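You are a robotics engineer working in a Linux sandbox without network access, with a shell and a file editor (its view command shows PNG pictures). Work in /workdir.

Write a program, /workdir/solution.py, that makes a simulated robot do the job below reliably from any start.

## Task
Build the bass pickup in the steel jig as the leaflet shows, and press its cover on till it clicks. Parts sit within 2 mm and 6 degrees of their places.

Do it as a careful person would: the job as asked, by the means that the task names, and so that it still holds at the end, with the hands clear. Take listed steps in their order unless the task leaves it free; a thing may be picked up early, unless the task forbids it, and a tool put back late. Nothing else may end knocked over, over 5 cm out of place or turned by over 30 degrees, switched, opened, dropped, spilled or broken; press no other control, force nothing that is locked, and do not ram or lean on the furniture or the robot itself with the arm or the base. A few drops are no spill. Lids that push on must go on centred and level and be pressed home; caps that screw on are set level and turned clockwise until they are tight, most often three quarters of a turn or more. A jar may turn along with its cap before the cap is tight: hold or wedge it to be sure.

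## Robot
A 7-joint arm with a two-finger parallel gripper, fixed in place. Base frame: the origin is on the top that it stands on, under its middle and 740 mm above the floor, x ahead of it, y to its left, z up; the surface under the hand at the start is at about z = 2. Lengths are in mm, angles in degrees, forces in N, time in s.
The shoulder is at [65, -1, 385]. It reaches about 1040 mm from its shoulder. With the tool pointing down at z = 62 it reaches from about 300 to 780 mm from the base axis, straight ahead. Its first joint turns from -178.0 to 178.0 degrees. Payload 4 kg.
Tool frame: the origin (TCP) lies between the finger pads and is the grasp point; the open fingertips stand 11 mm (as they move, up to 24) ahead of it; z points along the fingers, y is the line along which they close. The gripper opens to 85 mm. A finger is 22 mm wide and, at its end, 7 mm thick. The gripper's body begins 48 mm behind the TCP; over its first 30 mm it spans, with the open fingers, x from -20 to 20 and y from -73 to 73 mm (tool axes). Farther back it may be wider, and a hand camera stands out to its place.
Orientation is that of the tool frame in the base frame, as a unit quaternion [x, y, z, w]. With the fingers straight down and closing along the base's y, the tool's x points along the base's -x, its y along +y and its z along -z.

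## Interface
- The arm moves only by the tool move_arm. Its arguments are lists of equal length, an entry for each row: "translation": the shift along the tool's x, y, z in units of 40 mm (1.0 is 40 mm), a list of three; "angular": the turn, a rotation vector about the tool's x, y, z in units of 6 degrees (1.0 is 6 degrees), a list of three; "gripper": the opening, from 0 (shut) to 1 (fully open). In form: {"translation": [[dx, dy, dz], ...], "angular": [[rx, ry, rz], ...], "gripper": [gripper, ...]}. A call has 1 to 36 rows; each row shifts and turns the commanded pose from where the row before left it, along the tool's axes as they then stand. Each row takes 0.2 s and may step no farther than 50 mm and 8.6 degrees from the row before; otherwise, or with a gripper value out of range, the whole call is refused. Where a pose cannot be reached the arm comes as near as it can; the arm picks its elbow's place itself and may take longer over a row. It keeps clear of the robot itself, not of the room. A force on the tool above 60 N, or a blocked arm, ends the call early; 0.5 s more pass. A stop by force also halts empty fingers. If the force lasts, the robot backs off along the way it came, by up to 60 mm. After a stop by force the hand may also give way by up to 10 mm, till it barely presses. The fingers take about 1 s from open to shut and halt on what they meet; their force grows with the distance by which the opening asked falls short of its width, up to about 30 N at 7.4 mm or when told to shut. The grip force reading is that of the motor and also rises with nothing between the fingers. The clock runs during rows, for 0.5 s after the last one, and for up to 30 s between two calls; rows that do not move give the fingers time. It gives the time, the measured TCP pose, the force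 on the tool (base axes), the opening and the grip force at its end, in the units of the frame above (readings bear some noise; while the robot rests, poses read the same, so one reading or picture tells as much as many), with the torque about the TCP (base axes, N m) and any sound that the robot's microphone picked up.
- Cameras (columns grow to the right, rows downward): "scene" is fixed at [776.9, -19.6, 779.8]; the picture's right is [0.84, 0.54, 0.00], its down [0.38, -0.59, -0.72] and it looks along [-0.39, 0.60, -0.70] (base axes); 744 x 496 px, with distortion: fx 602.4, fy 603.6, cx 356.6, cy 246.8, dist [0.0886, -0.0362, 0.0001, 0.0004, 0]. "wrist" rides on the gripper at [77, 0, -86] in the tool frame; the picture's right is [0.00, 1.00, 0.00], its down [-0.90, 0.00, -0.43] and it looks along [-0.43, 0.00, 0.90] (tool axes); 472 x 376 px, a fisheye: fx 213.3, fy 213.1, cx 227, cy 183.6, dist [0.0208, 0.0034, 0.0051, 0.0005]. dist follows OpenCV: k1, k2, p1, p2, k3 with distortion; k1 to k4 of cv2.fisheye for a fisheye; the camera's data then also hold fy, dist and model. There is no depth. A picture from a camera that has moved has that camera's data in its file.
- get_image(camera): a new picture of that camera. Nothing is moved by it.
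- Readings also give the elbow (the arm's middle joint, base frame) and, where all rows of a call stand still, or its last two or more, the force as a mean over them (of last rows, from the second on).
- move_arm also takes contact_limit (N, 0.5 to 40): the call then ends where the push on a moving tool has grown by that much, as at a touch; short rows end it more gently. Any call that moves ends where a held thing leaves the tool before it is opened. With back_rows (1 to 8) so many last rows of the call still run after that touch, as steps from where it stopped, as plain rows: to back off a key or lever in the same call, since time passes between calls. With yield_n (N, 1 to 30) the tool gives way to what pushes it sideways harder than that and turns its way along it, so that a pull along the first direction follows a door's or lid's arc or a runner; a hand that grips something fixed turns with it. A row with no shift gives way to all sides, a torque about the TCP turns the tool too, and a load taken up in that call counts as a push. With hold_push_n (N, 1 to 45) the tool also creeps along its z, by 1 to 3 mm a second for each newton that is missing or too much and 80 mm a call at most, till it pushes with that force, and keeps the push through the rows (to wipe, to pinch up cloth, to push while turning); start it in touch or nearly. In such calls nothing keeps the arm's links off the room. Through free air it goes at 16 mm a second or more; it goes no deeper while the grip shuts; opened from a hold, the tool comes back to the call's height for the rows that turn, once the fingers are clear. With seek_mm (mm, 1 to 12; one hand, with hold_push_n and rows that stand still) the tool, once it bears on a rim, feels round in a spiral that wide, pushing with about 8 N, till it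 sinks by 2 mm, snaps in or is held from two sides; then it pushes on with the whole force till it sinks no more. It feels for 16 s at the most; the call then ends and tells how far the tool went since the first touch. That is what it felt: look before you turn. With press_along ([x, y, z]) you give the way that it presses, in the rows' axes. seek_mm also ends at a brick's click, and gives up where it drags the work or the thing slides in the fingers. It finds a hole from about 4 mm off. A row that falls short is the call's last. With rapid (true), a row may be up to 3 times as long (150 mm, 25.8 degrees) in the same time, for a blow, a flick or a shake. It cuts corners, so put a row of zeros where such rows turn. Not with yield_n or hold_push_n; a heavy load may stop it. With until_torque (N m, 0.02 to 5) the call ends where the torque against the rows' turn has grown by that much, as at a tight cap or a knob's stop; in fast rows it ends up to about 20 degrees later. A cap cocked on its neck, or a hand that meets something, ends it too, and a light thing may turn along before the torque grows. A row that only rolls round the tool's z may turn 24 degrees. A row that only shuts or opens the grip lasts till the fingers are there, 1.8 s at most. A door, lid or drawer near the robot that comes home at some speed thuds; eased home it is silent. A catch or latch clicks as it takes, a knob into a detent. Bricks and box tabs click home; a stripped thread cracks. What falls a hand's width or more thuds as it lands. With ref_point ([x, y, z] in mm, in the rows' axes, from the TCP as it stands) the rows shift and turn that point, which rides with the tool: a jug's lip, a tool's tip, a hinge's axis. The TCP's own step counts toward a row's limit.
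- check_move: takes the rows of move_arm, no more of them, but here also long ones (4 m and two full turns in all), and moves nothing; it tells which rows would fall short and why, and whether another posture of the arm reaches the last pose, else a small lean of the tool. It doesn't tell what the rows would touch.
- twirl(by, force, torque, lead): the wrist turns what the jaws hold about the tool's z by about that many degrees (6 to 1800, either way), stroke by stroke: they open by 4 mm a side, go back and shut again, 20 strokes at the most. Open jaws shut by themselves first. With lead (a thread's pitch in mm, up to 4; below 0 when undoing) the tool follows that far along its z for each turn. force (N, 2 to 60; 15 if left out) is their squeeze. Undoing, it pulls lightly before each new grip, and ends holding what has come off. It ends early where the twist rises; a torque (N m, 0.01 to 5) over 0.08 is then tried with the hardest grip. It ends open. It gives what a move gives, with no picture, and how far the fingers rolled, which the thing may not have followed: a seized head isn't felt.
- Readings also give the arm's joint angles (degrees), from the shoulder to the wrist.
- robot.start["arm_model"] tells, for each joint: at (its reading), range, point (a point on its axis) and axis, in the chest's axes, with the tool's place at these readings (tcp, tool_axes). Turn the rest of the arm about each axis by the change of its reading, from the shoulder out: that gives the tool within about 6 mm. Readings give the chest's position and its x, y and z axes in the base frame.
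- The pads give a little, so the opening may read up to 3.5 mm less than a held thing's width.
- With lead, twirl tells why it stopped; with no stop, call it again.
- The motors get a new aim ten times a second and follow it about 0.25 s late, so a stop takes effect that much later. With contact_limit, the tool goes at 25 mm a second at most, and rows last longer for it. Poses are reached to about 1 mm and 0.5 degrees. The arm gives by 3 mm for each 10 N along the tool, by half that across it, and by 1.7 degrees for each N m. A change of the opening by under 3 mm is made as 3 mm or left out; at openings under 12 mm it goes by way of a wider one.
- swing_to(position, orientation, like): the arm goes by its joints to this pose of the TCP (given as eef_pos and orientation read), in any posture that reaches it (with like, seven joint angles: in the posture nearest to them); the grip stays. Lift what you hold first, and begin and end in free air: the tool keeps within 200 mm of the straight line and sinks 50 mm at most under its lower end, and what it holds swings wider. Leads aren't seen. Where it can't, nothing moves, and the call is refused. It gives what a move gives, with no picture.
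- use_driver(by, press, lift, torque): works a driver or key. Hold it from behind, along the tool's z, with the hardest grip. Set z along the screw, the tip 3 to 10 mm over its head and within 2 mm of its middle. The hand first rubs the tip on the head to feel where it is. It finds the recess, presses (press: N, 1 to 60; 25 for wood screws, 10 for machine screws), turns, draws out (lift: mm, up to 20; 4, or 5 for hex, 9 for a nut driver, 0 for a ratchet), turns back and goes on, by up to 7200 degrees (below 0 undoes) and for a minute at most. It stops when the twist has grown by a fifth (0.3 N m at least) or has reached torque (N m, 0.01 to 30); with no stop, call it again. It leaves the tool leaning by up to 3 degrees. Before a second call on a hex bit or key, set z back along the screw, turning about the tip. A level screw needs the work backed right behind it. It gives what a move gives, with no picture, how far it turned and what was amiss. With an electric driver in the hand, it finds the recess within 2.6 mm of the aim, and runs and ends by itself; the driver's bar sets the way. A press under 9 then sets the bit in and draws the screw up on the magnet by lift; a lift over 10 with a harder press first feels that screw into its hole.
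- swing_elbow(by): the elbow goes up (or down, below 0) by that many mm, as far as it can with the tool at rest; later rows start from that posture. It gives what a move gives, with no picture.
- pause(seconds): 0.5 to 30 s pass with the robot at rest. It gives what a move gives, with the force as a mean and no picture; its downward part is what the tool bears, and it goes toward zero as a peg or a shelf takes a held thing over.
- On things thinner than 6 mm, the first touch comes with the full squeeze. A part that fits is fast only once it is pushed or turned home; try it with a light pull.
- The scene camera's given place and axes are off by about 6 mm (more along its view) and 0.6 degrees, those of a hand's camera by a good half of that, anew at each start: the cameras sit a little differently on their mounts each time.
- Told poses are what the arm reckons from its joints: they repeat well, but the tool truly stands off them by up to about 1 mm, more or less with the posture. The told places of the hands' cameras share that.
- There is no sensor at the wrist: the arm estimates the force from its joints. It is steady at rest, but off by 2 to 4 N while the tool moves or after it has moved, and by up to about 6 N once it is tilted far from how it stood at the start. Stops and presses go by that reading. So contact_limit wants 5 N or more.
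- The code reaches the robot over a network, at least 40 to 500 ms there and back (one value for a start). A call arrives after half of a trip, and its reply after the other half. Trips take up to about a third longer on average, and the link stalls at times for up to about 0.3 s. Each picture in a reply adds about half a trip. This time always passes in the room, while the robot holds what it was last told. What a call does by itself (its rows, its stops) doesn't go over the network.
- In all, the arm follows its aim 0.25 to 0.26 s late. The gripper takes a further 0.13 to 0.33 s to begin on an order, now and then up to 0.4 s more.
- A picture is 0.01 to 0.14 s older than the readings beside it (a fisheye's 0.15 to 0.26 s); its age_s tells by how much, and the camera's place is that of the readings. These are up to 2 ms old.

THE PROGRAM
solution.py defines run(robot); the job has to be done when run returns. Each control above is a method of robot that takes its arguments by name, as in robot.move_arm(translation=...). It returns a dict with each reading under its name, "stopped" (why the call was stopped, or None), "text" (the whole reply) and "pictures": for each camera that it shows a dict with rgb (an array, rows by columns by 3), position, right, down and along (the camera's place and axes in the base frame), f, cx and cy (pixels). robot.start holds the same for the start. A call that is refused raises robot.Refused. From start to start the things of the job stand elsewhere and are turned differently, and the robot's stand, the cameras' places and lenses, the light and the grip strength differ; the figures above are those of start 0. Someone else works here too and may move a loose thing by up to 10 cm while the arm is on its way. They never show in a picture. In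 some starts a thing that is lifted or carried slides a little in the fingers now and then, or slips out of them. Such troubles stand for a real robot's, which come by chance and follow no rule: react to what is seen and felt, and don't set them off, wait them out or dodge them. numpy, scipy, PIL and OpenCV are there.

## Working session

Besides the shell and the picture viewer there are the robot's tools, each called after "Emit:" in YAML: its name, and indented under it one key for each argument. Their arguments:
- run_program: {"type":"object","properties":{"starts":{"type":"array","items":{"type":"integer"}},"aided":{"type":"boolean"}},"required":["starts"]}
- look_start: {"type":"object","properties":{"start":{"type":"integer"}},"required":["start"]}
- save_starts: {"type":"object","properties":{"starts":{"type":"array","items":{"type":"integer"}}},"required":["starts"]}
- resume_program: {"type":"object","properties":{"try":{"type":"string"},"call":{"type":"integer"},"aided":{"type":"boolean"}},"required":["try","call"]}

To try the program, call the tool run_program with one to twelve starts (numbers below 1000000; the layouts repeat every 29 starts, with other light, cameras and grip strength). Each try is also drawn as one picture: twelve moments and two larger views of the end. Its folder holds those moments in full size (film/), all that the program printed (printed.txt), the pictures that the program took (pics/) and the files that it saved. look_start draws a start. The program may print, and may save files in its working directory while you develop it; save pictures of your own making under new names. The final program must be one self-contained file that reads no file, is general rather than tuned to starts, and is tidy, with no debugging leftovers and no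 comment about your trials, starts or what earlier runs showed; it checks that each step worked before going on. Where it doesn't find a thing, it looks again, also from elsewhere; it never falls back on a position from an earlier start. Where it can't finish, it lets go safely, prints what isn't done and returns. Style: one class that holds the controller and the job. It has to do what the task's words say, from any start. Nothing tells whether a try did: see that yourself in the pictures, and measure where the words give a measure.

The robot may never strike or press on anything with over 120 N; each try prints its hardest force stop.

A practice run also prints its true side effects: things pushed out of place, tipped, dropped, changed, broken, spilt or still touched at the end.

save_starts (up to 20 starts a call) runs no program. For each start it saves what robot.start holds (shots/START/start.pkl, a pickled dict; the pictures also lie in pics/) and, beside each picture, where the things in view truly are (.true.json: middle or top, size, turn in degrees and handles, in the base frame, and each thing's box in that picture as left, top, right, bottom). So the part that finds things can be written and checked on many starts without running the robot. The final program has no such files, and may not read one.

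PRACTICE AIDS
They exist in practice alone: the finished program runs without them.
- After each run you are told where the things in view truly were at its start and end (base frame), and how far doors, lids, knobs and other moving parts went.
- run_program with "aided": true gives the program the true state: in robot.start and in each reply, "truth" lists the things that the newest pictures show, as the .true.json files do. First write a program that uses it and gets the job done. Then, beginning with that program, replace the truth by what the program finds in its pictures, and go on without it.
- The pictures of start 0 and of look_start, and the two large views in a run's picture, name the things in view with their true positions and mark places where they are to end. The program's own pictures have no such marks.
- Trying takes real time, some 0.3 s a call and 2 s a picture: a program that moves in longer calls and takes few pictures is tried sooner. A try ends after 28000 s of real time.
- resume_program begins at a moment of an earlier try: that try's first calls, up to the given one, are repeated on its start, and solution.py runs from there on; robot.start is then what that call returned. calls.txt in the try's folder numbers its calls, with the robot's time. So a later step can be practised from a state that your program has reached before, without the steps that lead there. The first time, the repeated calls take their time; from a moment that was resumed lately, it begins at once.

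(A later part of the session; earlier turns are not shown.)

```bash
cd /workdir; cat src/a_head.py src/b_shapes.py src/c_vision.py
```

```text
"""Builds the bass pickup in its jig: magnet, base plate, two coils, eight pole pieces, cover.

Lengths are in mm and angles in degrees. Poses are 4x4 matrices. A part's frame lies in the middle
of its body, x along its length and z through its faces (along the axis of a pole piece).
"""
import contextlib
import itertools
from types import SimpleNamespace

import cv2
import numpy as np
from scipy.spatial.transform import Rotation

UP = np.array([0.0, 0.0, 1.0])
BOARD_MIDDLE_Z = 6.0


# ---------------------------------------------------------------- poses

def frame(axes=np.eye(3), place=(0, 0, 0)):
    """A pose, or a stack of poses, from its axes and its place."""
    pose = np.tile(np.eye(4), (*np.broadcast_shapes(np.shape(axes)[:-2], np.shape(place)[:-1]), 1, 1))
    pose[..., :3, :3], pose[..., :3, 3] = axes, place
    return pose


def shift(x=0.0, y=0.0, z=0.0):
    return frame(place=(x, y, z))


def turn(axis, degrees):
    """A turn about a named axis, or a stack of them for many angles."""
    vectors = np.multiply.outer(degrees, np.eye(3)["xyz".index(axis)])
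    return frame(Rotation.from_rotvec(vectors, degrees=True).as_matrix())


def twist(step):
    """The pose of a small step: three shifts, then a rotation vector in degrees."""
    return frame(Rotation.from_rotvec(step[3:], degrees=True).as_matrix(), step[:3])


def untwist(pose):
    return np.r_[pose[:3, 3], Rotation.from_matrix(pose[:3, :3]).as_rotvec(degrees=True)]


def inverse(pose):
    return np.linalg.inv(pose)


def carry(pose, points):
    """Points taken through a pose, or through each of a stack of poses."""
    return np.asarray(points, float) @ np.swapaxes(pose[..., :3, :3], -1, -2) + (
        pose[..., None, :3, 3] if pose.ndim > 2 else pose[:3, 3])


def moved(pose, offset):
    return frame(place=offset) @ pose


def unit(vectors):
    return vectors / np.maximum(np.linalg.norm(vectors, axis=-1, keepdims=True), 1e-9)


def tilt(pose):
    """The angle between a pose's z and the vertical, whichever way up it is."""
    return np.degrees(np.arccos(min(abs(pose[2, 2]), 1.0)))


def apart(poses, other):
    """How far poses are from another one, with a degree of turn counting like a millimetre."""
    cosine = (np.sum(poses[..., :3, :3] * other[:3, :3], axis=(-1, -2)) - 1) / 2
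    return np.hypot(np.linalg.norm((poses - other)[..., :3, 3], axis=-1), np.degrees(np.arccos(np.clip(cosine, -1, 1))))


def heading(vector):
    return np.degrees(np.arctan2(vector[..., 1], vector[..., 0]))


def wrap(angle):
    return (angle + 180) % 360 - 180


def hand_down(bearing):
    """The tool pointing down, with its camera on the side of that bearing."""
    return turn("z", bearing) @ turn("x", 180)


def grid(*axes):
    """All combinations of the values on the axes, a row for each."""
    return np.stack(np.meshgrid(*axes, indexing="ij"), axis=-1).reshape(-1, len(axes)).astype(float)


# ---------------------------------------------------------------- the parts and the hand

def polygon(corners, spacing=2.0):
    """Points with their outward normals along a counter-clockwise polygon."""
    corners, rows = np.array(corners, float), []
    for a, b in zip(corners, np.roll(corners, -1, axis=0)):
        length, way = np.linalg.norm(b - a), unit(b - a)
        rows += [[*(a + s * way), way[1], -way[0]]
                 for s in np.linspace(1.2, length - 1.2, max(2, int(length / spacing)))]
    return np.array(rows)


def rectangle(x0, x1, half_y, spacing=2.0):
    return polygon([(x1, -half_y), (x1, half_y), (x0, half_y), (x0, -half_y)], spacing)


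def rounded(half_x, half_y, radius):
    rows = []
    for angle in np.radians(np.arange(7.5, 360, 15)):
        normal = np.array([np.cos(angle), np.sin(angle)])
        rows.append([*(np.sign(normal) * [half_x - radius, half_y - radius] + radius * normal), *normal])
    for side in (1, -1):
        rows += [[x, side * half_y, 0, side] for x in np.arange(1 - half_x + radius, half_x - radius, 2.0)]
        rows += [[side * half_x, y, side, 0] for y in np.arange(1 - half_y + radius, half_y - radius, 2.0)]
    return np.array(rows)


def bore(x, y, radius):
    rows = rounded(radius, radius, radius)[::1 if radius > 4 else 2]
    return rows * [1, 1, -1, -1] + [x, y, 0, 0]


def wall(outline, top, bottom, bevel=0.0, hole=False, weight=1.0):
    """Rows of x, y, normal x, normal y, top, bottom, mirroring bevel, whether it is a hole, weight."""
    return np.c_[outline, np.tile([top, bottom, bevel, hole, weight], (len(outline), 1))]


def shape(size, walls, blocks=()):
    """A kind of part: its body's size, its edges, and the boxes (low corner, high corner) that fill it."""
    half = np.array(size) / 2
    return SimpleNamespace(half=half, walls=np.vstack(walls), blocks=np.array(blocks or [(-half, half)], float))


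BORE_X, ROW_Y, PEG_X, PIN_X = (-28.5, -9.5, 9.5, 28.5), 10.8, 19.0, 54.0
BORES = list(itertools.product(BORE_X, (-ROW_Y, ROW_Y)))
PLATE_CORNER = [(61, 7), (50, 11), (47, 23), (44, 26)]
PLATE_SIDE = PLATE_CORNER + [(-x, y) for x, y in PLATE_CORNER[::-1]]

SHAPES = {
    "board": shape((470, 235, 8), [wall(rectangle(-234.6, 234.6, 117.1, 6), 4, -4)]),
    "jig": shape(
        (150, 80, 12),
        [wall(rectangle(-75, 75, 40), 6, -6, bevel=1.3)]
        + [wall(rectangle(*xs, 15), 12, 6, bevel=1.0, weight=0.5) for xs in ((38.6, 63.4), (-63.4, -38.6))],
        [((-75, -40, -6), (75, 40, 6)), ((38.6, -15, 6), (63.4, 15, 12)), ((-63.4, -15, 6), (-38.6, 15, 12))]
        + [((x - 2, -2, 12), (x + 2, 2, 20)) for x in (-PIN_X, PIN_X)]
        + [((x - 2, y - 2, 6), (x + 2, y + 2, 12)) for x in (-30, 30) for y in (-18.6, 18.6)]),
    "magnet": shape((76, 32, 6), [wall(rectangle(-38, 38, 16), 3, -3)]),
    "plate": shape(
        (122, 52, 2.5),
        [wall(polygon(PLATE_SIDE + [(-x, -y) for x, y in PLATE_SIDE]), 1.25, -1.25)]
        + [wall(bore(x, y, 5.5), 1.25, -1.25, hole=True) for x, y in BORES]
        + [wall(bore(x, 0, 2.6), 1.25, -1.25, hole=True) for x in (-PIN_X, PIN_X)],
        [((-49, -26, -1.25), (49, 26, 1.25)), ((-61, -10, -1.25), (61, 10, 1.25))]
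        + [((x - 1.5, y - 1.5, 1.25), (x + 1.5, y + 1.5, 10.5)) for x in (-PEG_X, PEG_X) for y in (-ROW_Y, ROW_Y)]),
    "coil": shape(
        (82.8, 20.8, 13),
        [wall(rounded(41.4, 10.4, 10.4), 6.5, -6.5)]
        + [wall(bore(x, 0, 5.5), 6.5, -6.5, hole=True) for x in BORE_X]
        + [wall(bore(x, 0, 2.2), 6.5, -6.5, hole=True) for x in (-PEG_X, PEG_X)]),
    "lying coil": shape((82.8, 20.8, 13), [wall(rounded(41.2, 10.2, 10.2), 5.3, -5.3)]),
    "pole": shape((9.5, 9.5, 20), [wall(rounded(4.75, 4.75, 4.75), 10, -10, bevel=0.6)]),
    "lying pole": shape((20, 9.5, 9.5), [wall(rectangle(-9.6, 9.6, 3.4, 1.0), 1.7, 1.7)]),
    "cover": shape(
        (89.8, 48.6, 16),
        [wall(rounded(44.9, 24.4, 6.6), 8, -8)] + [wall(bore(x, y, 5.0), 8, 6.5, hole=True) for x, y in BORES]),
}


def contour(kind, eye, focal):
    """The edges of a part that face an eye (in the part's frame): points, tangents and weights."""
    x, y, nx, ny, top, bottom, bevel, hole, weight = SHAPES[kind].walls.T
    side = 1.0 if eye[2] >= 0 else -1.0
    if side < 0:
        top, bottom = bottom, top
    out, over = (eye[0] - x) * nx + (eye[1] - y) * ny, (eye[2] - top) * side
    distance = np.sqrt((eye[0] - x) ** 2 + (eye[1] - y) ** 2 + over ** 2)
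    facing = out / np.maximum(np.hypot(out, over), 1e-6)
    span = focal * np.abs(top - bottom) * facing / distance
    clear = weight * np.where((bevel > 0) & (np.abs(facing) < 0.12), 0.25, 1.0)
    exposed = (over > 0) | (hole == 0)
    layers = [(bevel, top, clear * ((span <= 0) & (over > 0))),
              (0, (top + bottom) / 2, 0.5 * clear * ((span > 0) & (span < 1.5) & exposed)),
              (0, top - side * bevel, np.where(span < 3, 0.2, 0.5) * clear * ((span >= 1.5) & exposed)),
              (0, bottom, 0.3 * weight * ((span >= 3) & (hole == 0)))]
    points = np.vstack([np.c_[x - inset * nx, y - inset * ny, z] for inset, z, _ in layers])
    tangents = np.tile(np.c_[-ny, nx, 0 * nx], (len(layers), 1))
    weights = np.concatenate([w for _, _, w in layers])
    if kind == "pole" and np.hypot(*eye[:2]) > 15:
        radius = SHAPES[kind].half[0]
        angles = np.arctan2(eye[1], eye[0]) + np.array([1, -1]) * np.arccos(radius / np.hypot(*eye[:2]))
        flanks = np.array([[radius * np.cos(a), radius * np.sin(a), z] for a in angles for z in range(-8, 9, 2)])
        points, tangents = np.vstack([points, flanks]), np.vstack([tangents, np.tile(UP, (len(flanks), 1))])
        weights = np.r_[weights, np.full(len(flanks), 0.6)]
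    return points[weights > 0], tangents[weights > 0], weights[weights > 0]


FULL_OPENING = 85.0
MOUNT = shift(77, 0, -86) @ turn("y", -25.5) @ turn("z", 90)   # the wrist camera in the tool's frame, as designed


def fingertip(opening):
    """How far the fingertips stand ahead of the TCP; they swing forward as they close."""
    return 24.1 - 58.5 * (1 - np.sqrt(1 - ((opening / 2 - 5.5) / 58.5) ** 2))


def finger_blocks(opening):
    """Boxes in the tool's frame that cover the fingers and the gripper's body."""
    tip, gap = fingertip(opening), opening / 2
    right = np.array([((-11, gap, tip - 38), (11, gap + 7.5, tip)), ((-8, gap + 2, tip - 45), (8, gap + 14, tip - 5)),
                      ((-20, gap + 1, -100), (20, 75, tip - 33))])
    left = np.sort(right * [1, -1, 1], axis=1)
    return np.vstack([right, left, [((-20, -75, -100), (20, 75, -38))]])


def finger_contour(opening):
    """The edges of the finger pads that the wrist camera sees, in the tool's frame."""
    tip, gap = fingertip(opening), opening / 2
    rows = [[10, gap + y, tip - 1.8, 0, 1, 0] for y in np.arange(2, 6, 0.5)]
    rows += [[7.5, gap + y, tip - 7.0, 0, 1, 0] for y in np.arange(8.5, 11, 0.5)]
    if opening > 15:
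        rows += [[11, gap + 6.6, tip - z, 0, 0, 1] for z in range(5, 34, 2)]
        rows += [[11, gap + 1.4, tip - z, 0, 0, 1] for z in range(8, 34, 3)]
        rows += [[-11, gap + 0.1, tip - z, 0, 0, 1] for z in range(7, 30, 2)]
        rows += [[x, gap + 0.1, tip + 0.4, 1, 0, 0] for x in range(-5, 7, 1)]
    rows = np.array(rows, float)
    rows = np.vstack([rows, rows * [1, -1, 1, 1, 1, 1]])
    return rows[:, :3], rows[:, 3:], np.ones(len(rows))
# ---------------------------------------------------------------- pictures

def project(lens, points):
    """Pixels of points that are given in a camera's frame."""
    x, y, z = np.moveaxis(points, -1, 0)
    k = lens["dist"]
    if lens["model"] == "fisheye":
        radius = np.hypot(x, y) + 1e-9
        angle = np.arctan2(radius, z)
        square = angle * angle
        scale = angle * (1 + square * (k[0] + square * (k[1] + square * (k[2] + square * k[3])))) / radius
    else:
        depth = np.maximum(z, 1e-3)
        square = np.minimum((x * x + y * y) / depth ** 2, 1.5)
        scale = (1 + square * (k[0] + square * (k[1] + square * k[4]))) / depth
    return np.stack([lens["cx"] + lens["f"] * scale * x, lens["cy"] + lens["fy"] * scale * y], axis=-1)


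def in_picture(lens, pixels, border=5):
    height, width = lens["rgb"].shape[:2]
    inside = np.all((pixels > border) & (pixels < np.array([width, height]) - 1 - border), axis=-1)
    if lens["model"] == "fisheye":
        inside &= np.hypot(pixels[..., 0] - lens["cx"], pixels[..., 1] - lens["cy"]) < 1.1 * lens["f"]
    return inside


def sample(image, pixels, method=cv2.INTER_LINEAR):
    """The image's values at a two-dimensional array of pixels."""
    return np.concatenate([cv2.remap(image, rows, None, method, borderMode=cv2.BORDER_REPLICATE)
                           for rows in np.split(pixels.astype(np.float32), range(30000, len(pixels), 30000))])


def hidden(points, eye, pose, blocks, margin):
    """Which points have one of a body's boxes, grown by the margin, between them and the eye."""
    back = inverse(pose)
    start = carry(back, eye)
    ray = carry(back, points) - start
    ray = np.where(np.abs(ray) < 1e-9, 1e-9, ray)
    covered = np.zeros(ray.shape[:-1], bool)
    for low, high in blocks:
        a, b = (low - margin - start) / ray, (high + margin - start) / ray
        enter, leave = np.minimum(a, b).max(axis=-1), np.maximum(a, b).min(axis=-1)
        covered |= (enter < leave) & (enter < 1) & (leave > 0)
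    return covered


def edge_offsets(view, points, tangents, reach):
    """Seeks an edge across each point (camera frame) of a contour, up to `reach` pixels away.

    Gives the offsets in pixels, how a shift of each point changes its offset, and the edges' strength (0 to 1).
    """
    pixels = project(view.lens, points)
    along = unit(project(view.lens, points + 0.1 * tangents) - pixels)
    across = along[:, ::-1] * [1, -1]
    normals = unit(np.cross(points, tangents))
    slope = normals * np.sum((project(view.lens, points + 0.1 * normals) - pixels) * across, axis=1)[:, None] / 0.1
    steps = np.arange(-np.ceil(reach) - 1.5, np.ceil(reach) + 1.6, 0.5)
    scan = pixels[:, None] + steps[None, :, None] * across[:, None]
    profile = sum(sample(view.image, scan + k * along[:, None], cv2.INTER_CUBIC) for k in (-0.8, 0, 0.8)) / 3
    change = np.linalg.norm(profile[:, 3:] - profile[:, :-3], axis=2)
    places = steps[3:] - 0.75
    peaks = (change[:, 1:-1] >= change[:, 2:]) & (change[:, 1:-1] > change[:, :-2])
    merit = peaks * change[:, 1:-1] * np.exp(-(places[1:-1] / reach) ** 2)
    rows, best = np.arange(len(points)), merit.argmax(axis=1) + 1
    before, peak, after = (change[rows, best + k] for k in (-1, 0, 1))
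    offsets = places[best] + np.clip(0.25 * (before - after) / np.minimum(before - 2 * peak + after, -1e-6), -0.5, 0.5)
    brightness = profile[rows, best + 1].mean(axis=1)
    strength = np.clip((peak - 1.5 - 0.025 * brightness) / (2 + 0.18 * brightness), 0, 1) * peaks[rows, best - 1]
    return offsets, slope, strength


def robust_step(rows, offsets, weights, scale, stiffness, drift):
    """The step that best explains the offsets, with outliers faded out and a spring against the drift so far."""
    step = np.zeros(rows.shape[1])
    for width in (3 * scale, 1.5 * scale, scale, scale):
        trust = weights / (1 + ((offsets - rows @ step) / width) ** 2) ** 1.5
        normal = rows.T @ (rows * trust[:, None]) + np.diag(stiffness)
        step = np.linalg.solve(normal, rows.T @ (trust * offsets) - stiffness * drift)
    return step


def chroma(rgb):
    """Blue against red, and green against both, as logarithms: they hardly change with shade."""
    red, green, blue = np.moveaxis(np.log(rgb + 6.0), -1, 0)
    return np.stack([blue - red, green - (red + blue) / 2], axis=-1)
```

```bash
cd /workdir; cat src/d_fit.py src/e_find.py
```

```text
def make_view(picture, reading):
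    """A wrist picture with the tool's pose and the opening at which it was taken."""
    axes = Rotation.from_matrix(np.array([picture["right"], picture["down"], picture["along"]]).T).as_matrix()
    light = 85 * (picture["rgb"].astype(np.float32) / 130) ** 1.5
    return SimpleNamespace(lens=picture, image=light, opening=reading["grip_width"], mount=MOUNT, held=[],
                           tool=frame(axes @ MOUNT[:3, :3].T, reading["eef_pos"]))


def pixels_in(view, points):
    """Where a view shows points that are given in the base frame."""
    return project(view.lens, carry(inverse(view.tool @ view.mount), points))


def edge_terms(view, to_camera, points, tangents, weights, reach):
    """For a contour in a body's frame: how the body's steps change the edge offsets, the offsets, the weights."""
    offsets, slope, strength = edge_offsets(view, carry(to_camera, points), tangents @ to_camera[:3, :3].T, reach)
    slope = slope @ to_camera[:3, :3]
    return np.c_[slope, np.radians(np.cross(points, slope))], offsets, weights * strength


def calibrate(views):
    """Where the wrist camera truly sits on the hand, by the edges of the fingers in its pictures."""
    outlines = [finger_contour(view.opening) for view in views]
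    stiffness = 0.3 / np.array([3, 3, 8, 0.3, 0.3, 0.3]) ** 2

    def refine(mount, reaches):
        for reach in reaches:
            terms = [edge_terms(view, inverse(mount), *outline, reach) for view, outline in zip(views, outlines)]
            rows, offsets, weights = (np.concatenate(term) for term in zip(*terms))
            turning = rows[:, 3:] - np.radians(np.cross(mount[:3, 3], rows[:, :3]))
            rows = -np.c_[rows[:, :3] @ mount[:3, :3], turning @ mount[:3, :3]]
            step = robust_step(rows, offsets, weights, reach / 3, stiffness, untwist(inverse(MOUNT) @ mount))
            mount = mount @ twist(step)
        return np.sum(weights * np.exp(-((offsets - rows @ step) / 0.6) ** 2)), mount

    starts = MOUNT @ frame(place=grid(range(-6, 7, 3), range(-6, 7, 3), range(-12, 13, 6)))
    tries = [refine(start, (4, 2.5, 1.5)) for start in starts]
    return refine(max(tries, key=lambda found: found[0])[1], (1.5, 1.5))[1]


FAR = (5, 3, 2, 1.5, 1.5)   # how many pixels away edges are sought, round by round, from a rough pose


def in_sight(view, points, blockers=()):
    """Which points (base frame) lie in the view with neither the hand nor a blocker (pose, boxes) before them."""
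    eye, seen = (view.tool @ view.mount)[:3, 3], in_picture(view.lens, pixels_in(view, points))
    seen[seen] = ~hidden(points[seen], eye, view.tool, finger_blocks(view.opening), 2.0)
    for pose, blocks in blockers:
        seen[seen] = ~hidden(points[seen], eye, pose, blocks, 1.0)
    return seen


def body_terms(members, pose, view, reach, blockers):
    """The edge terms in one view of a rigid group of parts (kind, pose in the group), and its contour's weights."""
    to_camera = inverse(view.tool @ view.mount) @ pose
    pieces = []
    for index, (kind, seat) in enumerate(members):
        points, tangents, weights = contour(kind, inverse(to_camera @ seat)[:3, 3], view.lens["f"])
        above = [(pose @ other_seat, SHAPES[other].blocks) for other, other_seat in members[index + 1:]]
        seen = in_sight(view, carry(pose @ seat, points), [*blockers, *above])
        pieces.append((carry(seat, points[seen]), tangents[seen] @ seat[:3, :3].T, weights[seen]))
    points, tangents, weights = (np.concatenate(piece) for piece in zip(*pieces))
    return (*edge_terms(view, to_camera, points, tangents, weights, reach), weights) if len(points) > 5 else None


def fit(members, pose, views, spread, reaches=(4, 2.5, 1.5, 1.5), blockers=()):
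    """Moves a group of parts till its edges lie on those in the views; `spread` tells how unsure its six freedoms are.

    Gives the pose and the share of its visible edges that the pictures bear out.
    """
    first, score = pose, 0.0
    for reach in reaches:
        terms = [term for view in views if (term := body_terms(members, pose, view, reach, blockers))]
        if not terms:
            return first, 0.0
        rows, offsets, weights, expected = (np.concatenate(term) for term in zip(*terms))
        step = robust_step(rows, offsets, weights, reach / 3, 0.5 / np.square(spread), untwist(inverse(first) @ pose))
        pose = pose @ twist(step)
        score = np.sum(weights * np.exp(-((offsets - rows @ step) / 0.8) ** 2)) / (np.sum(expected) + 3)
    return pose, score


def locate(members, first, views, spread, scatter, good, blockers=()):
    """Improves a poor fit (pose, score) from poses scattered about it; far ones have to be clearly better."""
    def worth(found):
        return found[1] - 0.01 * np.sum((untwist(inverse(first[0]) @ found[0]) / scatter) ** 2)

    best, chance = first, np.random.default_rng(0)
    for share in (1, 1, 0.5):
        if best[1] < good:
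            starts = [best[0] @ twist(step) for step in chance.normal(size=(30, 6)) * scatter * share]
            rough, _ = max((fit(members, start, views, scatter, (5, 3, 2), blockers) for start in starts), key=worth)
            other = fit(members, rough, views, spread, (2, 1.5, 1.5), blockers)
            best = other if worth(other) > worth(best) + 0.02 else best
    return best


def alone(kind):
    """A group of one part."""
    return [(kind, np.eye(4))]
# ---------------------------------------------------------------- finding things

def ramp(values, low, high):
    """Goes from 0 to 1 as the values go from low to high."""
    return np.clip((values - low) / (high - low), 0, 1).astype(np.float32)


def chart(origin, half_x, half_y, cell):
    """A level raster about a pose; its arrays run along x first, then along y."""
    xs, ys = np.arange(-half_x, half_x + 1, cell), np.arange(-half_y, half_y + 1, cell)
    corner = origin @ shift(xs[0], ys[0])
    points = carry(origin, grid(xs, ys, [0])).reshape(len(xs), len(ys), 3) * [1, 1, 0]
    return SimpleNamespace(corner=corner, cell=cell, points=points)


def cells(area, points):
    """The raster's indices under points."""
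    index = np.rint(carry(inverse(area.corner), points)[..., :2] / area.cell).astype(int)
    return tuple(np.clip(index[..., axis], 0, area.points.shape[axis] - 1) for axis in (0, 1))


def best_places(area, evidence, half, count, step=6):
    """The poses of the rectangles that are fullest of the evidence and clearest of it around, with their scores."""
    gap, rim = 1.5 * area.cell, 5 * area.cell
    reach = int((np.hypot(*half[:2]) + rim) / area.cell) + 1
    span = np.arange(-reach, reach + 1) * area.cell
    offsets = grid(span, span, [0]).reshape(len(span), len(span), 3)
    best, angles = np.full(evidence.shape, -1.0), np.zeros(evidence.shape)
    for angle in range(0, 180, step):
        beyond = (np.abs(carry(turn("z", -angle), offsets))[..., :2] - half[:2]).max(axis=-1)
        inside, around = beyond < 0, (beyond > gap) & (beyond < rim)
        score = cv2.filter2D(evidence, -1, (inside / inside.sum() - around / around.sum()).astype(np.float32))
        angles[score > best], best = angle, np.maximum(best, score)
    places = []
    for _ in range(count):
        i, j = np.unravel_index(best.argmax(), best.shape)
        places.append((area.corner @ shift(i * area.cell, j * area.cell) @ turn("z", angles[i, j]), best[i, j]))
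        best[np.linalg.norm(area.points - area.points[i, j], axis=-1) < max(1.6 * half[1], 9)] = -1
    return places


def find_board(pictures):
    """The blue board's pose from pictures of any camera, or None if they show too little of it."""
    area = chart(np.eye(4), 1000, 1000, 8)
    blue, shown = np.zeros((2, *area.points.shape[:2]), bool)
    for picture in pictures:
        camera = frame(np.array([picture["right"], picture["down"], picture["along"]]).T, picture["position"])
        pixels = project(picture, carry(inverse(camera), area.points + BOARD_MIDDLE_Z * UP))
        colour = sample(cv2.GaussianBlur(picture["rgb"].astype(np.float32), (0, 0), 1.5), pixels)
        tint, seen = chroma(colour), in_picture(picture, pixels)
        blue |= seen & (tint[..., 0] > 0.16) & (np.abs(tint[..., 1]) < 0.2) & (colour[..., 2] > 60)
        shown |= seen
    (pose, score), = best_places(area, np.where(shown, blue, 0.3).astype(np.float32), SHAPES["board"].half, 1, step=3)
    if pose[:2, 0] @ pose[:2, 3] < 0:
        pose = pose @ turn("z", 180)
    return pose @ shift(z=BOARD_MIDDLE_Z) if score > 0.4 else None


def measure_board(views, guess):
    """The board's pose in views from above, first by its colour and then by its edges."""
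    rough = find_board([view.lens for view in views])
    start = guess if rough is None else rough
    return fit(alone("board"), start, views, (15, 15, 2, 0.01, 0.01, 3), (12, 8, 5, 3, 2))[0]


def colours(view):
    """How far each pixel has the colours of the parts and the table; the board in the picture sets the white."""
    rgb = cv2.GaussianBlur(view.lens["rgb"].astype(np.float32), (0, 0), 0.6)
    tint, light = chroma(rgb), rgb.mean(axis=2)
    board = (tint[..., 0] > 0.16) & (np.abs(tint[..., 1]) < 0.17) & (light > 50)
    if board.sum() > 500:
        tint, light = tint - np.median(tint[board], axis=0) + [0.45, 0.02], light * 125 / np.median(light[board])
    blue, green = tint[..., 0], tint[..., 1]
    warm = ramp(-blue, 0.3, 0.5)
    ground = ramp(blue / 0.45 + green / 0.55, 0.35, 0.75) * (1 - warm)
    grey = 1 - ground - warm
    brass = np.maximum(ramp(green - 0.25 * blue, 0.25, 0.45) * warm, ramp(rgb[..., 1], 225, 245) * 0.7)
    brown = (blue < -0.32) & (blue > -0.9) & (np.abs(green + 0.05) < 0.12) & (light > 60)
    off_wood = (tint - np.median(tint[brown], axis=0) if brown.any() else tint + np.inf) / (0.2, 0.045)
    wood = ramp(-np.linalg.norm(off_wood, axis=-1), -1.4, -0.8) * ramp(light, 50, 65)
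    dark = (1 - ground) * ramp(-light, -125, -95)
    return dict(grey=grey, dark=dark, light=grey * ramp(light, 95, 135), brass=brass, ground=ground, wood=wood,
                copper=ramp(-blue, 0.55, 0.85) * ramp(-green, -0.25, -0.15),
                steel=(1 - ramp(np.hypot(blue, green), 0.18, 0.34)) * ramp(light, 55, 105))


def overhead(views, area, height, names, blockers=()):
    """Colours as the views show them on a level at that height: stacks of maps, not a number where unseen."""
    points, stacks = area.points + np.multiply.outer(height, UP), {}
    for view in views:
        pixels, seen = pixels_in(view, points), in_sight(view, points, [*view.held, *blockers])
        for name in names:
            stacks.setdefault(name, []).append(np.where(seen, sample(view.colours[name], pixels), np.nan))
    return {name: np.array(stack) for name, stack in stacks.items()}


def mean_map(stack):
    return (np.nansum(stack, axis=0) / (np.isfinite(stack).sum(axis=0) + 0.05)).astype(np.float32)


def ground_height(board, points):
    """The height of the board's top where it lies, and of the mat under it elsewhere."""
    half = SHAPES["board"].half
    on_board = np.all(np.abs(carry(inverse(board), points)[..., :2]) < half[:2], axis=-1)
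    return board[2, 3] + np.where(on_board, half[2], -half[2])


def footprint(area, look, pose, margin):
    """The cells that lie under a part."""
    level = turn("z", -heading(pose[:, 0]))
    half = np.abs(level[:3, :3] @ pose[:3, :3]) @ SHAPES[look].half
    return np.all(np.abs(carry(level, area.points - pose[:3, 3])[..., :2]) < half[:2] + margin, axis=-1)


def telltale(colour, half, height, spread, sure):
    """How a part is told: by a patch of colour at a height over the floor (None: it varies), by how far
    its six freedoms may stray from a first guess, and by the share of its edges that a close view shows."""
    return SimpleNamespace(colour=colour, half=np.array(half), height=height, spread=np.array(spread), sure=sure)


LOOKS = {
    "jig": telltale("grey", (75, 40), None, (3, 3, 3, 8, 8, 5), 0.4),
    "plate": telltale("brass", (55, 26), None, (6, 6, 6, 12, 12, 8), 0.6),
    "cover": telltale("light", (45, 24), None, (6, 6, 6, 12, 12, 8), 0.6),
    "magnet": telltale("dark", (38, 16), None, (6, 6, 6, 4, 6, 8), 0.6),
    "coil": telltale("dark", (41, 10.4), None, (6, 6, 6, 12, 12, 8), 0.5),
    "lying coil": telltale("copper", (40, 5.3), 20, (4, 0.3, 4, 1, 8, 2), 0.5),
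    "pole": telltale("steel", (4.2, 4.2), 20, (3, 3, 0.7, 3, 3, 0.01), 0.35),
    "lying pole": telltale("steel", (10, 3.4), 6.5, (3, 3, 0.5, 0.01, 0.5, 12), 0.35),
}
PLAIN, DOUBTFUL = 0.52, 0.3   # merits above which a find is trusted, and below which it is a last resort


def stances(look, grounds, top):
    """The ways in which a part may rest over a place, given the levels about its middle and the highest under it."""
    half = SHAPES[look].half
    if "pole" in look:
        return [shift(z=ground + half[2]) for ground in grounds]
    if look == "lying coil":
        return [shift(z=ground + half[1]) @ turn("x", 90) for ground in grounds]
    ways = [shift(z=top + half[2] + rise) for rise in (-8, 0, 8)]
    ways += [shift(z=top + half[2] + rise) @ turn(axis, angle)
             for rise in (-3, 5) for axis in "xy" for angle in (-14, 14)]
    if look == "coil":
        ways += [shift(0, aside, top + 3) @ turn("x", angle) for aside in (-4, 4) for angle in (-40, -25, 25, 40)]
    if look == "cover":
        ways += [shift(z=top - 2) @ turn("x", angle) for angle in (-28, 28)]
    return ways


def fit_loose(look, place, area, floor, views):
    """The best fit of a part near a place on the plan, whatever it rests on: its pose and score."""
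    half, spread, flat = SHAPES[look].half, LOOKS[look].spread, moved(place, -place[2, 3] * UP)
    grounds = np.unique(floor[cells(area, carry(flat, grid((-6, 0, 6), (-6, 0, 6), [0])))].round())
    top = floor[cells(area, carry(flat, grid(np.linspace(-1, 1, 9), (-1, 0, 1), [0]) * half))].max()

    def weighed(found):
        pose, score = found
        if "pole" not in look:
            return found
        misfit = np.abs(floor[cells(area, carry(pose, grid((-2, 2), (-2, 2), [0])))] + half[2] - pose[2, 3]).min()
        return pose, score * (1 - 0.7 * ramp(misfit, 3, 7))

    reaches = (3, 2) if "pole" in look else (6, 4, 2.5)
    rough = [fit(alone(look), flat @ stance, views, spread, reaches) for stance in stances(look, grounds, top)]
    rough.sort(key=lambda found: -found[1] * ("lying" in look or tilt(found[0]) < 50))
    fine = [weighed(fit(alone(look), pose, views, spread, (2, 1.5, 1.5))) for pose, _ in rough[:3]]
    best = max(fine, key=lambda found: found[1])
    return best if LOOKS[look].height else locate(alone(look), best, views, spread, (14, 5, 5, 12, 12, 10), 0.7)


def colour_share(points, views, colour):
    """How far the views that show all of the points show a colour there."""
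    shares = [sample(view.colours[colour], pixels_in(view, points)[None]).mean()
              for view in views if in_sight(view, points, view.held).all()]
    return np.mean(shares or [0])


def pole_colour(look, pose, views, colour):
    """How evenly the views show a colour on the upper face of a pole piece."""
    face = grid((-2, 0, 2), (-2, 0, 2), [10]) if look == "pole" else grid(range(-7, 8, 2), (-1, 1), [1.7])
    return colour_share(carry(pose, face), views, colour)


def pole_likeness(look, pose, views):
    """How much a find looks like a pole piece: steel all over and, if it lies, with no more steel beside it."""
    flanks = [carry(pose, grid(range(-6, 7, 3), [side], [0])) for side in (-9, 9) if look == "lying pole"]
    beside = max((colour_share(flank, views, "steel") for flank in flanks), default=0)
    return pole_colour(look, pose, views, "steel") ** 2 * (1 - 0.7 * beside)


def candidates(kind, count, views, area, floor, taken, guesses=()):
    """Parts of a kind, fitted at the guessed places and where its colour shows on free cells, each with a merit."""
    found = []
    for look, sign in [(look, sign) for look, sign in LOOKS.items() if look.endswith(kind)]:
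        maps = overhead(views, area, floor + sign.height if sign.height else floor.max() + 9, (sign.colour, "ground"))
        evidence = np.where(taken, -0.3, 0.7 * mean_map(maps[sign.colour]) - 0.3 * mean_map(maps["ground"]))
        places = best_places(area, evidence.astype(np.float32), sign.half, count)
        for place, match in places + [(guess, 0.6) for guess in guesses]:
            if match > 0.3:
                pose, score = fit_loose(look, place, area, floor, views)
                match *= pole_likeness(look, pose, views) if kind == "pole" else 1
                sunk = floor[cells(area, pose[:3, 3])] + SHAPES[look].half.min() - pose[2, 3]
                if sunk < (20 if kind == "cover" else 7):   # only the hollow cover fits over other things
                    found.append(SimpleNamespace(kind=kind, look=look, pose=pose, score=score, merit=match * score))
    return found


def outline_support(poses, view):
    """For many poses of a pole piece: how well the view shows an edge all round it, and steel within."""
    placed = (inverse(view.tool @ view.mount) @ poses).astype(np.float32)
    axis, middle = placed[:, None, :3, 2], placed[:, None, :3, 3]
    axis = axis * -np.sign(np.sum(axis * middle, axis=-1, keepdims=True))
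    side = unit(np.cross(axis, middle))
    end_and_flank = np.array([(10, 45), (10, 75), (10, 105), (10, 135), (-7, 0), (-2, 0), (2, 0), (7, 0)])
    along, around = np.vstack([end_and_flank, end_and_flank * [-1, 1] + [0, 180]]).astype(np.float32).T[..., None]
    rim = np.trunc(along / 10)
    out = side * np.cos(np.radians(around)) + np.cross(side, axis) * np.sin(np.radians(around))
    inner, outer = (sample(view.image, project(view.lens, middle + axis * (along + gap * rim) + out * (4.5 + gap)))
                    for gap in (-0.9, 0.9))
    edges = np.linalg.norm(inner - outer, axis=-1) / (5 + 0.3 * (inner + outer).mean(axis=-1))
    steel = sample(view.colours["steel"], project(view.lens, middle + axis * np.float32([[-7], [-2], [2], [7], [10]])))
    sides = np.minimum(edges, 1).reshape(-1, 4, 4).mean(axis=2)
    return (sides.mean(axis=1) + sides.min(axis=1)) * (1 + steel.mean(axis=1)) / 4


def stranded_poles(views, places, mouths):
    """Pole pieces, found by their outlines, that stand or lie at these places or are cocked in a bore's mouth."""
    ways = np.array([shift(z=10), *shift(z=4.75) @ turn("z", np.arange(0, 180, 15)) @ turn("y", 90)])
    bearing, lean, height = grid(range(0, 360, 20), (15, 30, 45), (4, 6, 8)).T
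    cocked = turn("z", bearing) @ turn("y", lean) @ frame(place=np.outer(height, UP))
    poses = np.vstack([(frame(place=places)[:, None] @ ways).reshape(-1, 4, 4), *(mouth @ cocked for mouth in mouths)])
    support, found = np.mean([outline_support(poses, view) for view in views], axis=0), []
    for _ in range(24):
        start = poses[support.argmax()]
        close = np.linalg.norm((poses - start)[:, :3, 3], axis=1) < 4
        support[close & (np.abs(poses[:, :3, 2] @ start[:3, 2]) > 0.8)] = 0
        lean = 7 * (10 < tilt(start) < 80)
        pose, score = fit(alone("pole"), start, views, (2, 2, 2, 1 + lean, 1 + lean, 0.01), (2.5, 2, 1.5))
        merit = score * np.mean([outline_support(pose[None], view) for view in views]) * (0.85 if lean else 1)
        look = "lying pole" if tilt(start) > 80 else "pole"
        if look == "lying pole":
            pose = frame(place=pose[:3, 3]) @ turn("z", heading(pose[:, 2]))
        found.append(SimpleNamespace(kind="pole", look=look, pose=pose, score=score, merit=merit))
    return found


def choose(found, count, least, area, taken, ghosts):
    """The best of the candidates that overlap nothing taken, whose cells are then taken too.

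    A candidate counts less for each ghost near it: a place where a part was sought in vain.
    """
    for part in found:
        reach = 1.5 * SHAPES[part.look].half.max()
        part.merit *= 0.7 ** sum(np.linalg.norm(ghost - part.pose[:3, 3]) < reach for ghost in ghosts)
    chosen = []
    for part in sorted(found, key=lambda part: -part.merit):
        overlap = np.mean([*taken[footprint(area, part.look, part.pose, -2)], 0])
        if len(chosen) < count and part.merit > least and overlap < 0.3:
            taken |= footprint(area, part.look, part.pose, 3)
            chosen.append(part)
    return chosen


def find_parts(views, board, area, wanted, jig, ghosts):
    """The loose parts that the views show beside a known jig: the plain ones first, and no more than are wanted."""
    floor, parts = ground_height(board, area.points), []
    taken = np.zeros(floor.shape, bool) if jig is None else footprint(area, "jig", jig, 3)
    for least, kind in itertools.product((PLAIN, 0.1), ("jig", "plate", "cover", "magnet", "coil", "pole")):
        count = wanted[kind] - sum(part.kind == kind for part in parts)
        tries = 2 * count + (20 if kind == "pole" and least < PLAIN else 3)
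        found = candidates(kind, tries, views, area, floor, taken) if count else []
        for part in found:
            on_board = inverse(board) @ part.pose
            part.merit *= 1 - 0.65 * ramp(np.max(np.abs(on_board[:3, 3]) - SHAPES["board"].half), 35, 90)
            if part.look == "lying coil" and on_board[:2, 2] @ (on_board[:2, 3] * [1, 4]) < 0:
                part.pose = part.pose @ turn("x", 180)   # one that toppled off the board turns its top outward
        parts += choose(found, count, least, area, taken, ghosts)
    return parts
```

```bash
cd /workdir; cat src/f_plan.py
```

```text
# ---------------------------------------------------------------- room and paths

def skin(blocks, spacing):
    """Points on the faces of boxes."""
    points = []
    for low, high in np.array(blocks, float):
        lattice = grid(*(np.linspace(a, b, int((b - a) / spacing) + 2) for a, b in zip(low, high)))
        points.append(lattice[np.any((lattice == low) | (lattice == high), axis=1)])
    return np.vstack(points)


SKINS = {look: skin(body.blocks, 1.5) for look, body in SHAPES.items() if look != "board"}
ROUGH_SKINS = {look: skin(body.blocks, 7.0) for look, body in SHAPES.items() if look != "board"}
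HAND_BODY = np.vstack(
    [skin([((-20, -73, -78), (20, 73, -48)), ((55, -14, -112), (97, 14, -75)), ((-57, -17, -112), (-30, 17, -78))], 15)]
    + [carry(turn("z", np.arange(0, 360, 24)), [[45 if back < 200 else 62, 0, -back]])[:, 0]
       for back in range(92, 360, 28)])


def hand_points(*openings):
    """Points on the hand and wrist (tool frame), with the fingers at each of these openings."""
    fingers = []
    for opening in openings:
        gap, tip = opening / 2, fingertip(opening)
        fingers += [grid(np.linspace(-11, 11, 7), gap + np.array([0, 3.5, 7]), [tip]),
                    grid((-11, 11), (gap, gap + 7), tip - np.arange(4, 37, 5)),
                    grid((-8, 0, 8), [gap + 11], [tip - 6]), grid((-8, 8), [gap + 14.5], tip - np.arange(10, 30, 6))]
        fingers += [grid((-16, 0, 16), [y], [z]) for y, z in np.linspace((gap + 18, tip - 28), (62 + gap / 4, -42), 5)]
    fingers = np.vstack(fingers)
    return np.vstack([fingers, fingers * [1, -1, 1], HAND_BODY])


def clearance(area, heights, poses, points):
    """How high above a height map the lowest of the points stands, for each pose that carries them."""
    placed = carry(poses, points)
    return (placed[..., 2] - heights[cells(area, placed)]).min(axis=-1)


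def hull(mask, seed):
    """The convex hull of the patch of a mask that the seed overlaps most."""
    solid = cv2.morphologyEx(mask.astype(np.uint8), cv2.MORPH_OPEN, np.ones((3, 3)))
    _, labels = cv2.connectedComponents(cv2.morphologyEx(solid, cv2.MORPH_CLOSE, np.ones((5, 5))))
    patch = labels == np.bincount(labels[seed & (labels > 0)], minlength=1).argmax()
    outline = cv2.convexHull(cv2.findNonZero(patch.astype(np.uint8)))
    return cv2.fillConvexPoly(np.zeros(mask.shape, np.uint8), outline, 1) > 0


def suspected_heights(views, board, area, bodies):
    """How high whatever may stand that is neither bare table nor a known body: low on the mat, tall beside it.

    Tall things get a margin that is a little lower than they are. The mat's rim counts as uneven,
    so that nothing is set down near the table's edge.
    """
    ground = ground_height(board, area.points)
    maps = overhead(views, area, ground + 2, ("ground", "wood"), [(pose, SHAPES[look].blocks) for look, pose in bodies])
    soft, wood = (np.nan_to_num(maps[colour]).max(axis=0) > 0.7 for colour in ("ground", "wood"))
    on_board = ground > board[2, 3]
    mat, table = hull(soft, on_board), hull(soft | wood, on_board)
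    inner, middle = (cv2.erode(mat.astype(np.uint8), np.ones((size, size))) > 0 for size in (7, 35))
    known = cv2.dilate(body_heights(area, bodies), np.ones((3, 3))) > 0
    fixtures = inner & ~soft & ~known & np.isfinite(maps["ground"]).any(axis=0)
    round_brush = cv2.getStructuringElement(cv2.MORPH_ELLIPSE, (7, 7))
    clutter = cv2.morphologyEx((table & ~mat & ~soft & ~wood).astype(np.uint8), cv2.MORPH_OPEN, round_brush)
    off_mat, off_clutter = (area.cell * cv2.distanceTransform((mask == 0).astype(np.uint8), cv2.DIST_L2, 5)
                            for mask in (mat, clutter))
    tall = (off_clutter < 13) * ~mat * (np.clip(1.4 * (off_mat - 60), 112, 280) - 1.5 * off_clutter)
    low = 8 * cv2.dilate(fixtures.astype(np.uint8), np.ones((2, 2))) + 1.5 * ~(middle | on_board)
    return ground + np.maximum(low, tall)


def body_heights(area, bodies):
    """A height map of bodies (look, pose)."""
    heights = np.full(area.points.shape[:2], -50, np.float32)
    for look, pose in bodies:
        points = carry(pose, SKINS[look])
        np.maximum.at(heights, cells(area, points), points[:, 2])
    return cv2.dilate(heights, cv2.getStructuringElement(cv2.MORPH_CROSS, (3, 3)))


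def lean_and_bearing(pose):
    """Splits a tool's orientation into a lean from straight down (a rotation vector) and the camera's bearing."""
    axis = np.cross(-UP, pose[:3, 2])
    lean = unit(axis) * np.degrees(np.arctan2(np.linalg.norm(axis), -pose[2, 2]))
    return lean, heading(Rotation.from_rotvec(-lean, degrees=True).apply(pose[:3, 0]))


def line(start, end, step, angle=7.5, roll=None):
    """Tool poses in even steps to the end. Given the wrist's present roll, it never winds through its stop."""
    (lean0, bearing0), (lean1, bearing1) = lean_and_bearing(start), lean_and_bearing(end)
    swing = wrap(bearing1 - bearing0)
    if roll is not None:
        out0, out1 = heading(start[:, 3]), heading(end[:, 3])
        swing = wrap(out1 - out0) + wrap(bearing1 - out1) - roll - wrap(bearing0 - out0 - roll)
    turning = np.hypot(swing, np.linalg.norm(lean1 - lean0))
    count = int(max(np.linalg.norm(end[:3, 3] - start[:3, 3]) / step, turning / angle)) + 1
    share = np.arange(1, count + 1)[:, None] / count
    leans = Rotation.from_rotvec(lean0 + share * (lean1 - lean0), degrees=True).as_matrix()
    return frame(leans, start[:3, 3] + share * (end[:3, 3] - start[:3, 3])) @ hand_down(bearing0 + share[:, 0] * swing)


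# ---------------------------------------------------------------- grasps

GRIPS = {   # how far down its side the fingertips best take a part, the least that will do, and the room under them
    "magnet": (5.0, 2.5, 1.2), "plate": (6.5, 3.5, 0.8), "coil": (5.5, 3.0, 1.2), "lying coil": (8.0, 5.0, 1.2),
    "pole": (8.0, 4.5, 1.2), "lying pole": (8.5, 6.5, 1.2), "cover": (10.0, 3.0, 1.2),
}


def face_up(pose):
    return pose if pose[2, 2] >= 0 else pose @ turn("x", 180)


def grip_frames(part):
    """The boxes of a part on which the fingers may close along y from above.

    Each has a pose, a half size, a cost, and the angle by which the closing fingers swing the part round.
    """
    pose, half = face_up(part.pose), SHAPES[part.look].half
    if part.look == "pole":
        return [(pose @ turn("z", angle), half, 0, 0) for angle in range(0, 180, 15)]
    if part.look == "lying coil":
        return [(face_up(part.pose @ turn("x", 90)), half[[0, 2, 1]], 0, 0)]
    frames = [(pose, half, 0, 0)]
    if part.look == "plate":
        pegs, slant = np.array([1.5, np.hypot(PEG_X, ROW_Y) + 1.5, 4.6]), np.degrees(np.arctan2(PEG_X, ROW_Y))
        return frames + [(pose @ shift(z=5.9) @ turn("z", angle), pegs, 20, 0) for angle in (slant, -slant)]
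    if part.look != "cover":
        frames.append((pose @ turn("z", 90), half[[1, 0, 2]], 75 if part.look == "coil" else 60, 0))
    for swing in (-36, -27, -18, 18, 27, 36) if part.look != "lying pole" else ():
        span = (half[1] + 11 * abs(np.sin(np.radians(swing)))) / np.cos(np.radians(swing))
        frames.append((pose @ turn("z", swing), np.array([11, span, half[2]]), 30 + 0.7 * abs(swing), swing))
    return frames


def grasp_choices(look, base, half):
    """Tool poses that close on a box along its y, and their costs. A lying pole is taken aslant, to stand it up."""
    deeper, leans, rolls = (0, 5) if look == "coil" else [0], range(-30, 51, 5), (0, -4, 4, -8, 8, -12, 12)
    alongs = [x for x in (0, -6, 6, -12, 12, -20, 20, -28, 28) if x == 0 or abs(x) < half[0] - 11]
    narrow = half[0] < 5
    aslant = look == "lying pole" and not narrow
    if narrow:
        rolls, alongs = [0], (0, -6, 6)
    elif aslant:
        leans, rolls, alongs = [-45, -40, -35, -30, -15, 0, 15, 30, 45, 50, 55, 60], (0, -8, 8), range(-9, 10)
    side, lean, roll, along, depth = grid((0, 180), leans, rolls, alongs, np.add(deeper, GRIPS[look][0])).T
    contact = np.c_[-7 * np.clip(lean / 25, -1, 1), 0 * lean, np.full(len(lean), fingertip(2 * half[1]))]
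    under = (11 - np.abs(contact[:, 0])) * np.abs(np.sin(np.radians(lean)))
    places = base @ frame(place=np.c_[along, 0 * along, half[2] - depth + under])
    hands = turn("z", side) @ turn("x", 180) @ turn("y", lean) @ frame(place=-contact)
    costs = 2 * np.abs(roll) + 0.2 * roll ** 2
    if not aslant:
        costs += np.where(lean < 0, 0.3, 0.15) * np.abs(lean) + 0.004 * lean ** 2
        costs += (2 if narrow else 0.4) * np.abs(along)
    if narrow:
        costs[np.abs(contact[:, 0] - along * np.cos(np.radians(side))) > 7.1] = np.inf
    return places @ turn("x", roll) @ hands, costs


def approach(tools):
    """The steepest way up along which fingers slide off what stands between them."""
    return unit(UP - tools[..., :3, 1] * tools[..., 2:3, 1])


def bite(tools, base, half):
    """How far down its sides both fingertips reach on a part: at their deepest, and with regard to their width."""
    edges = carry(inverse(base) @ tools, grid(range(-11, 12, 2), (-half[1], half[1]), [fingertip(2 * half[1])]))
    edges = edges.reshape(len(tools), -1, 2, 3)
    beside = np.abs(edges[..., 0]) < half[0] + 1
    depths = np.maximum(half[2] - edges[..., 2], 0) * beside
    deepest, mean = depths.max(axis=1), depths.sum(axis=1) / np.maximum(beside.sum(axis=1), 1)
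    return deepest.min(axis=1), np.sqrt(deepest * mean).min(axis=1)


def righting_costs(holds, leeway=0):
    """How badly each grasp of a lying pole suits standing it up by leaning the hand the other way."""
    down = holds[:, :3, 0] * np.sign(holds[:, 2:3, 0])
    foot = np.sum(holds[:, :3, 3] * down, axis=1) + 10
    drop = np.maximum((down @ hand_points(9.5, 15).T).max(axis=1) + 0.8 - foot, 0)
    length = held_length(holds)
    return np.where((drop < 5 + leeway) & (length >= 4 - leeway), 2 * drop + 3 * np.maximum(8 - length, 0), np.inf)


def held_length(holds):
    """How much of a lying pole's axis lies between the pads, for each of its poses in the tool's frame."""
    axis = carry(holds, grid(np.arange(-9.25, 9.5, 0.5), [0], [0]))
    return 0.5 * np.sum((np.abs(axis[..., 0]) < 11) & (axis[..., 2] < fingertip(9.5)), axis=-1)
```

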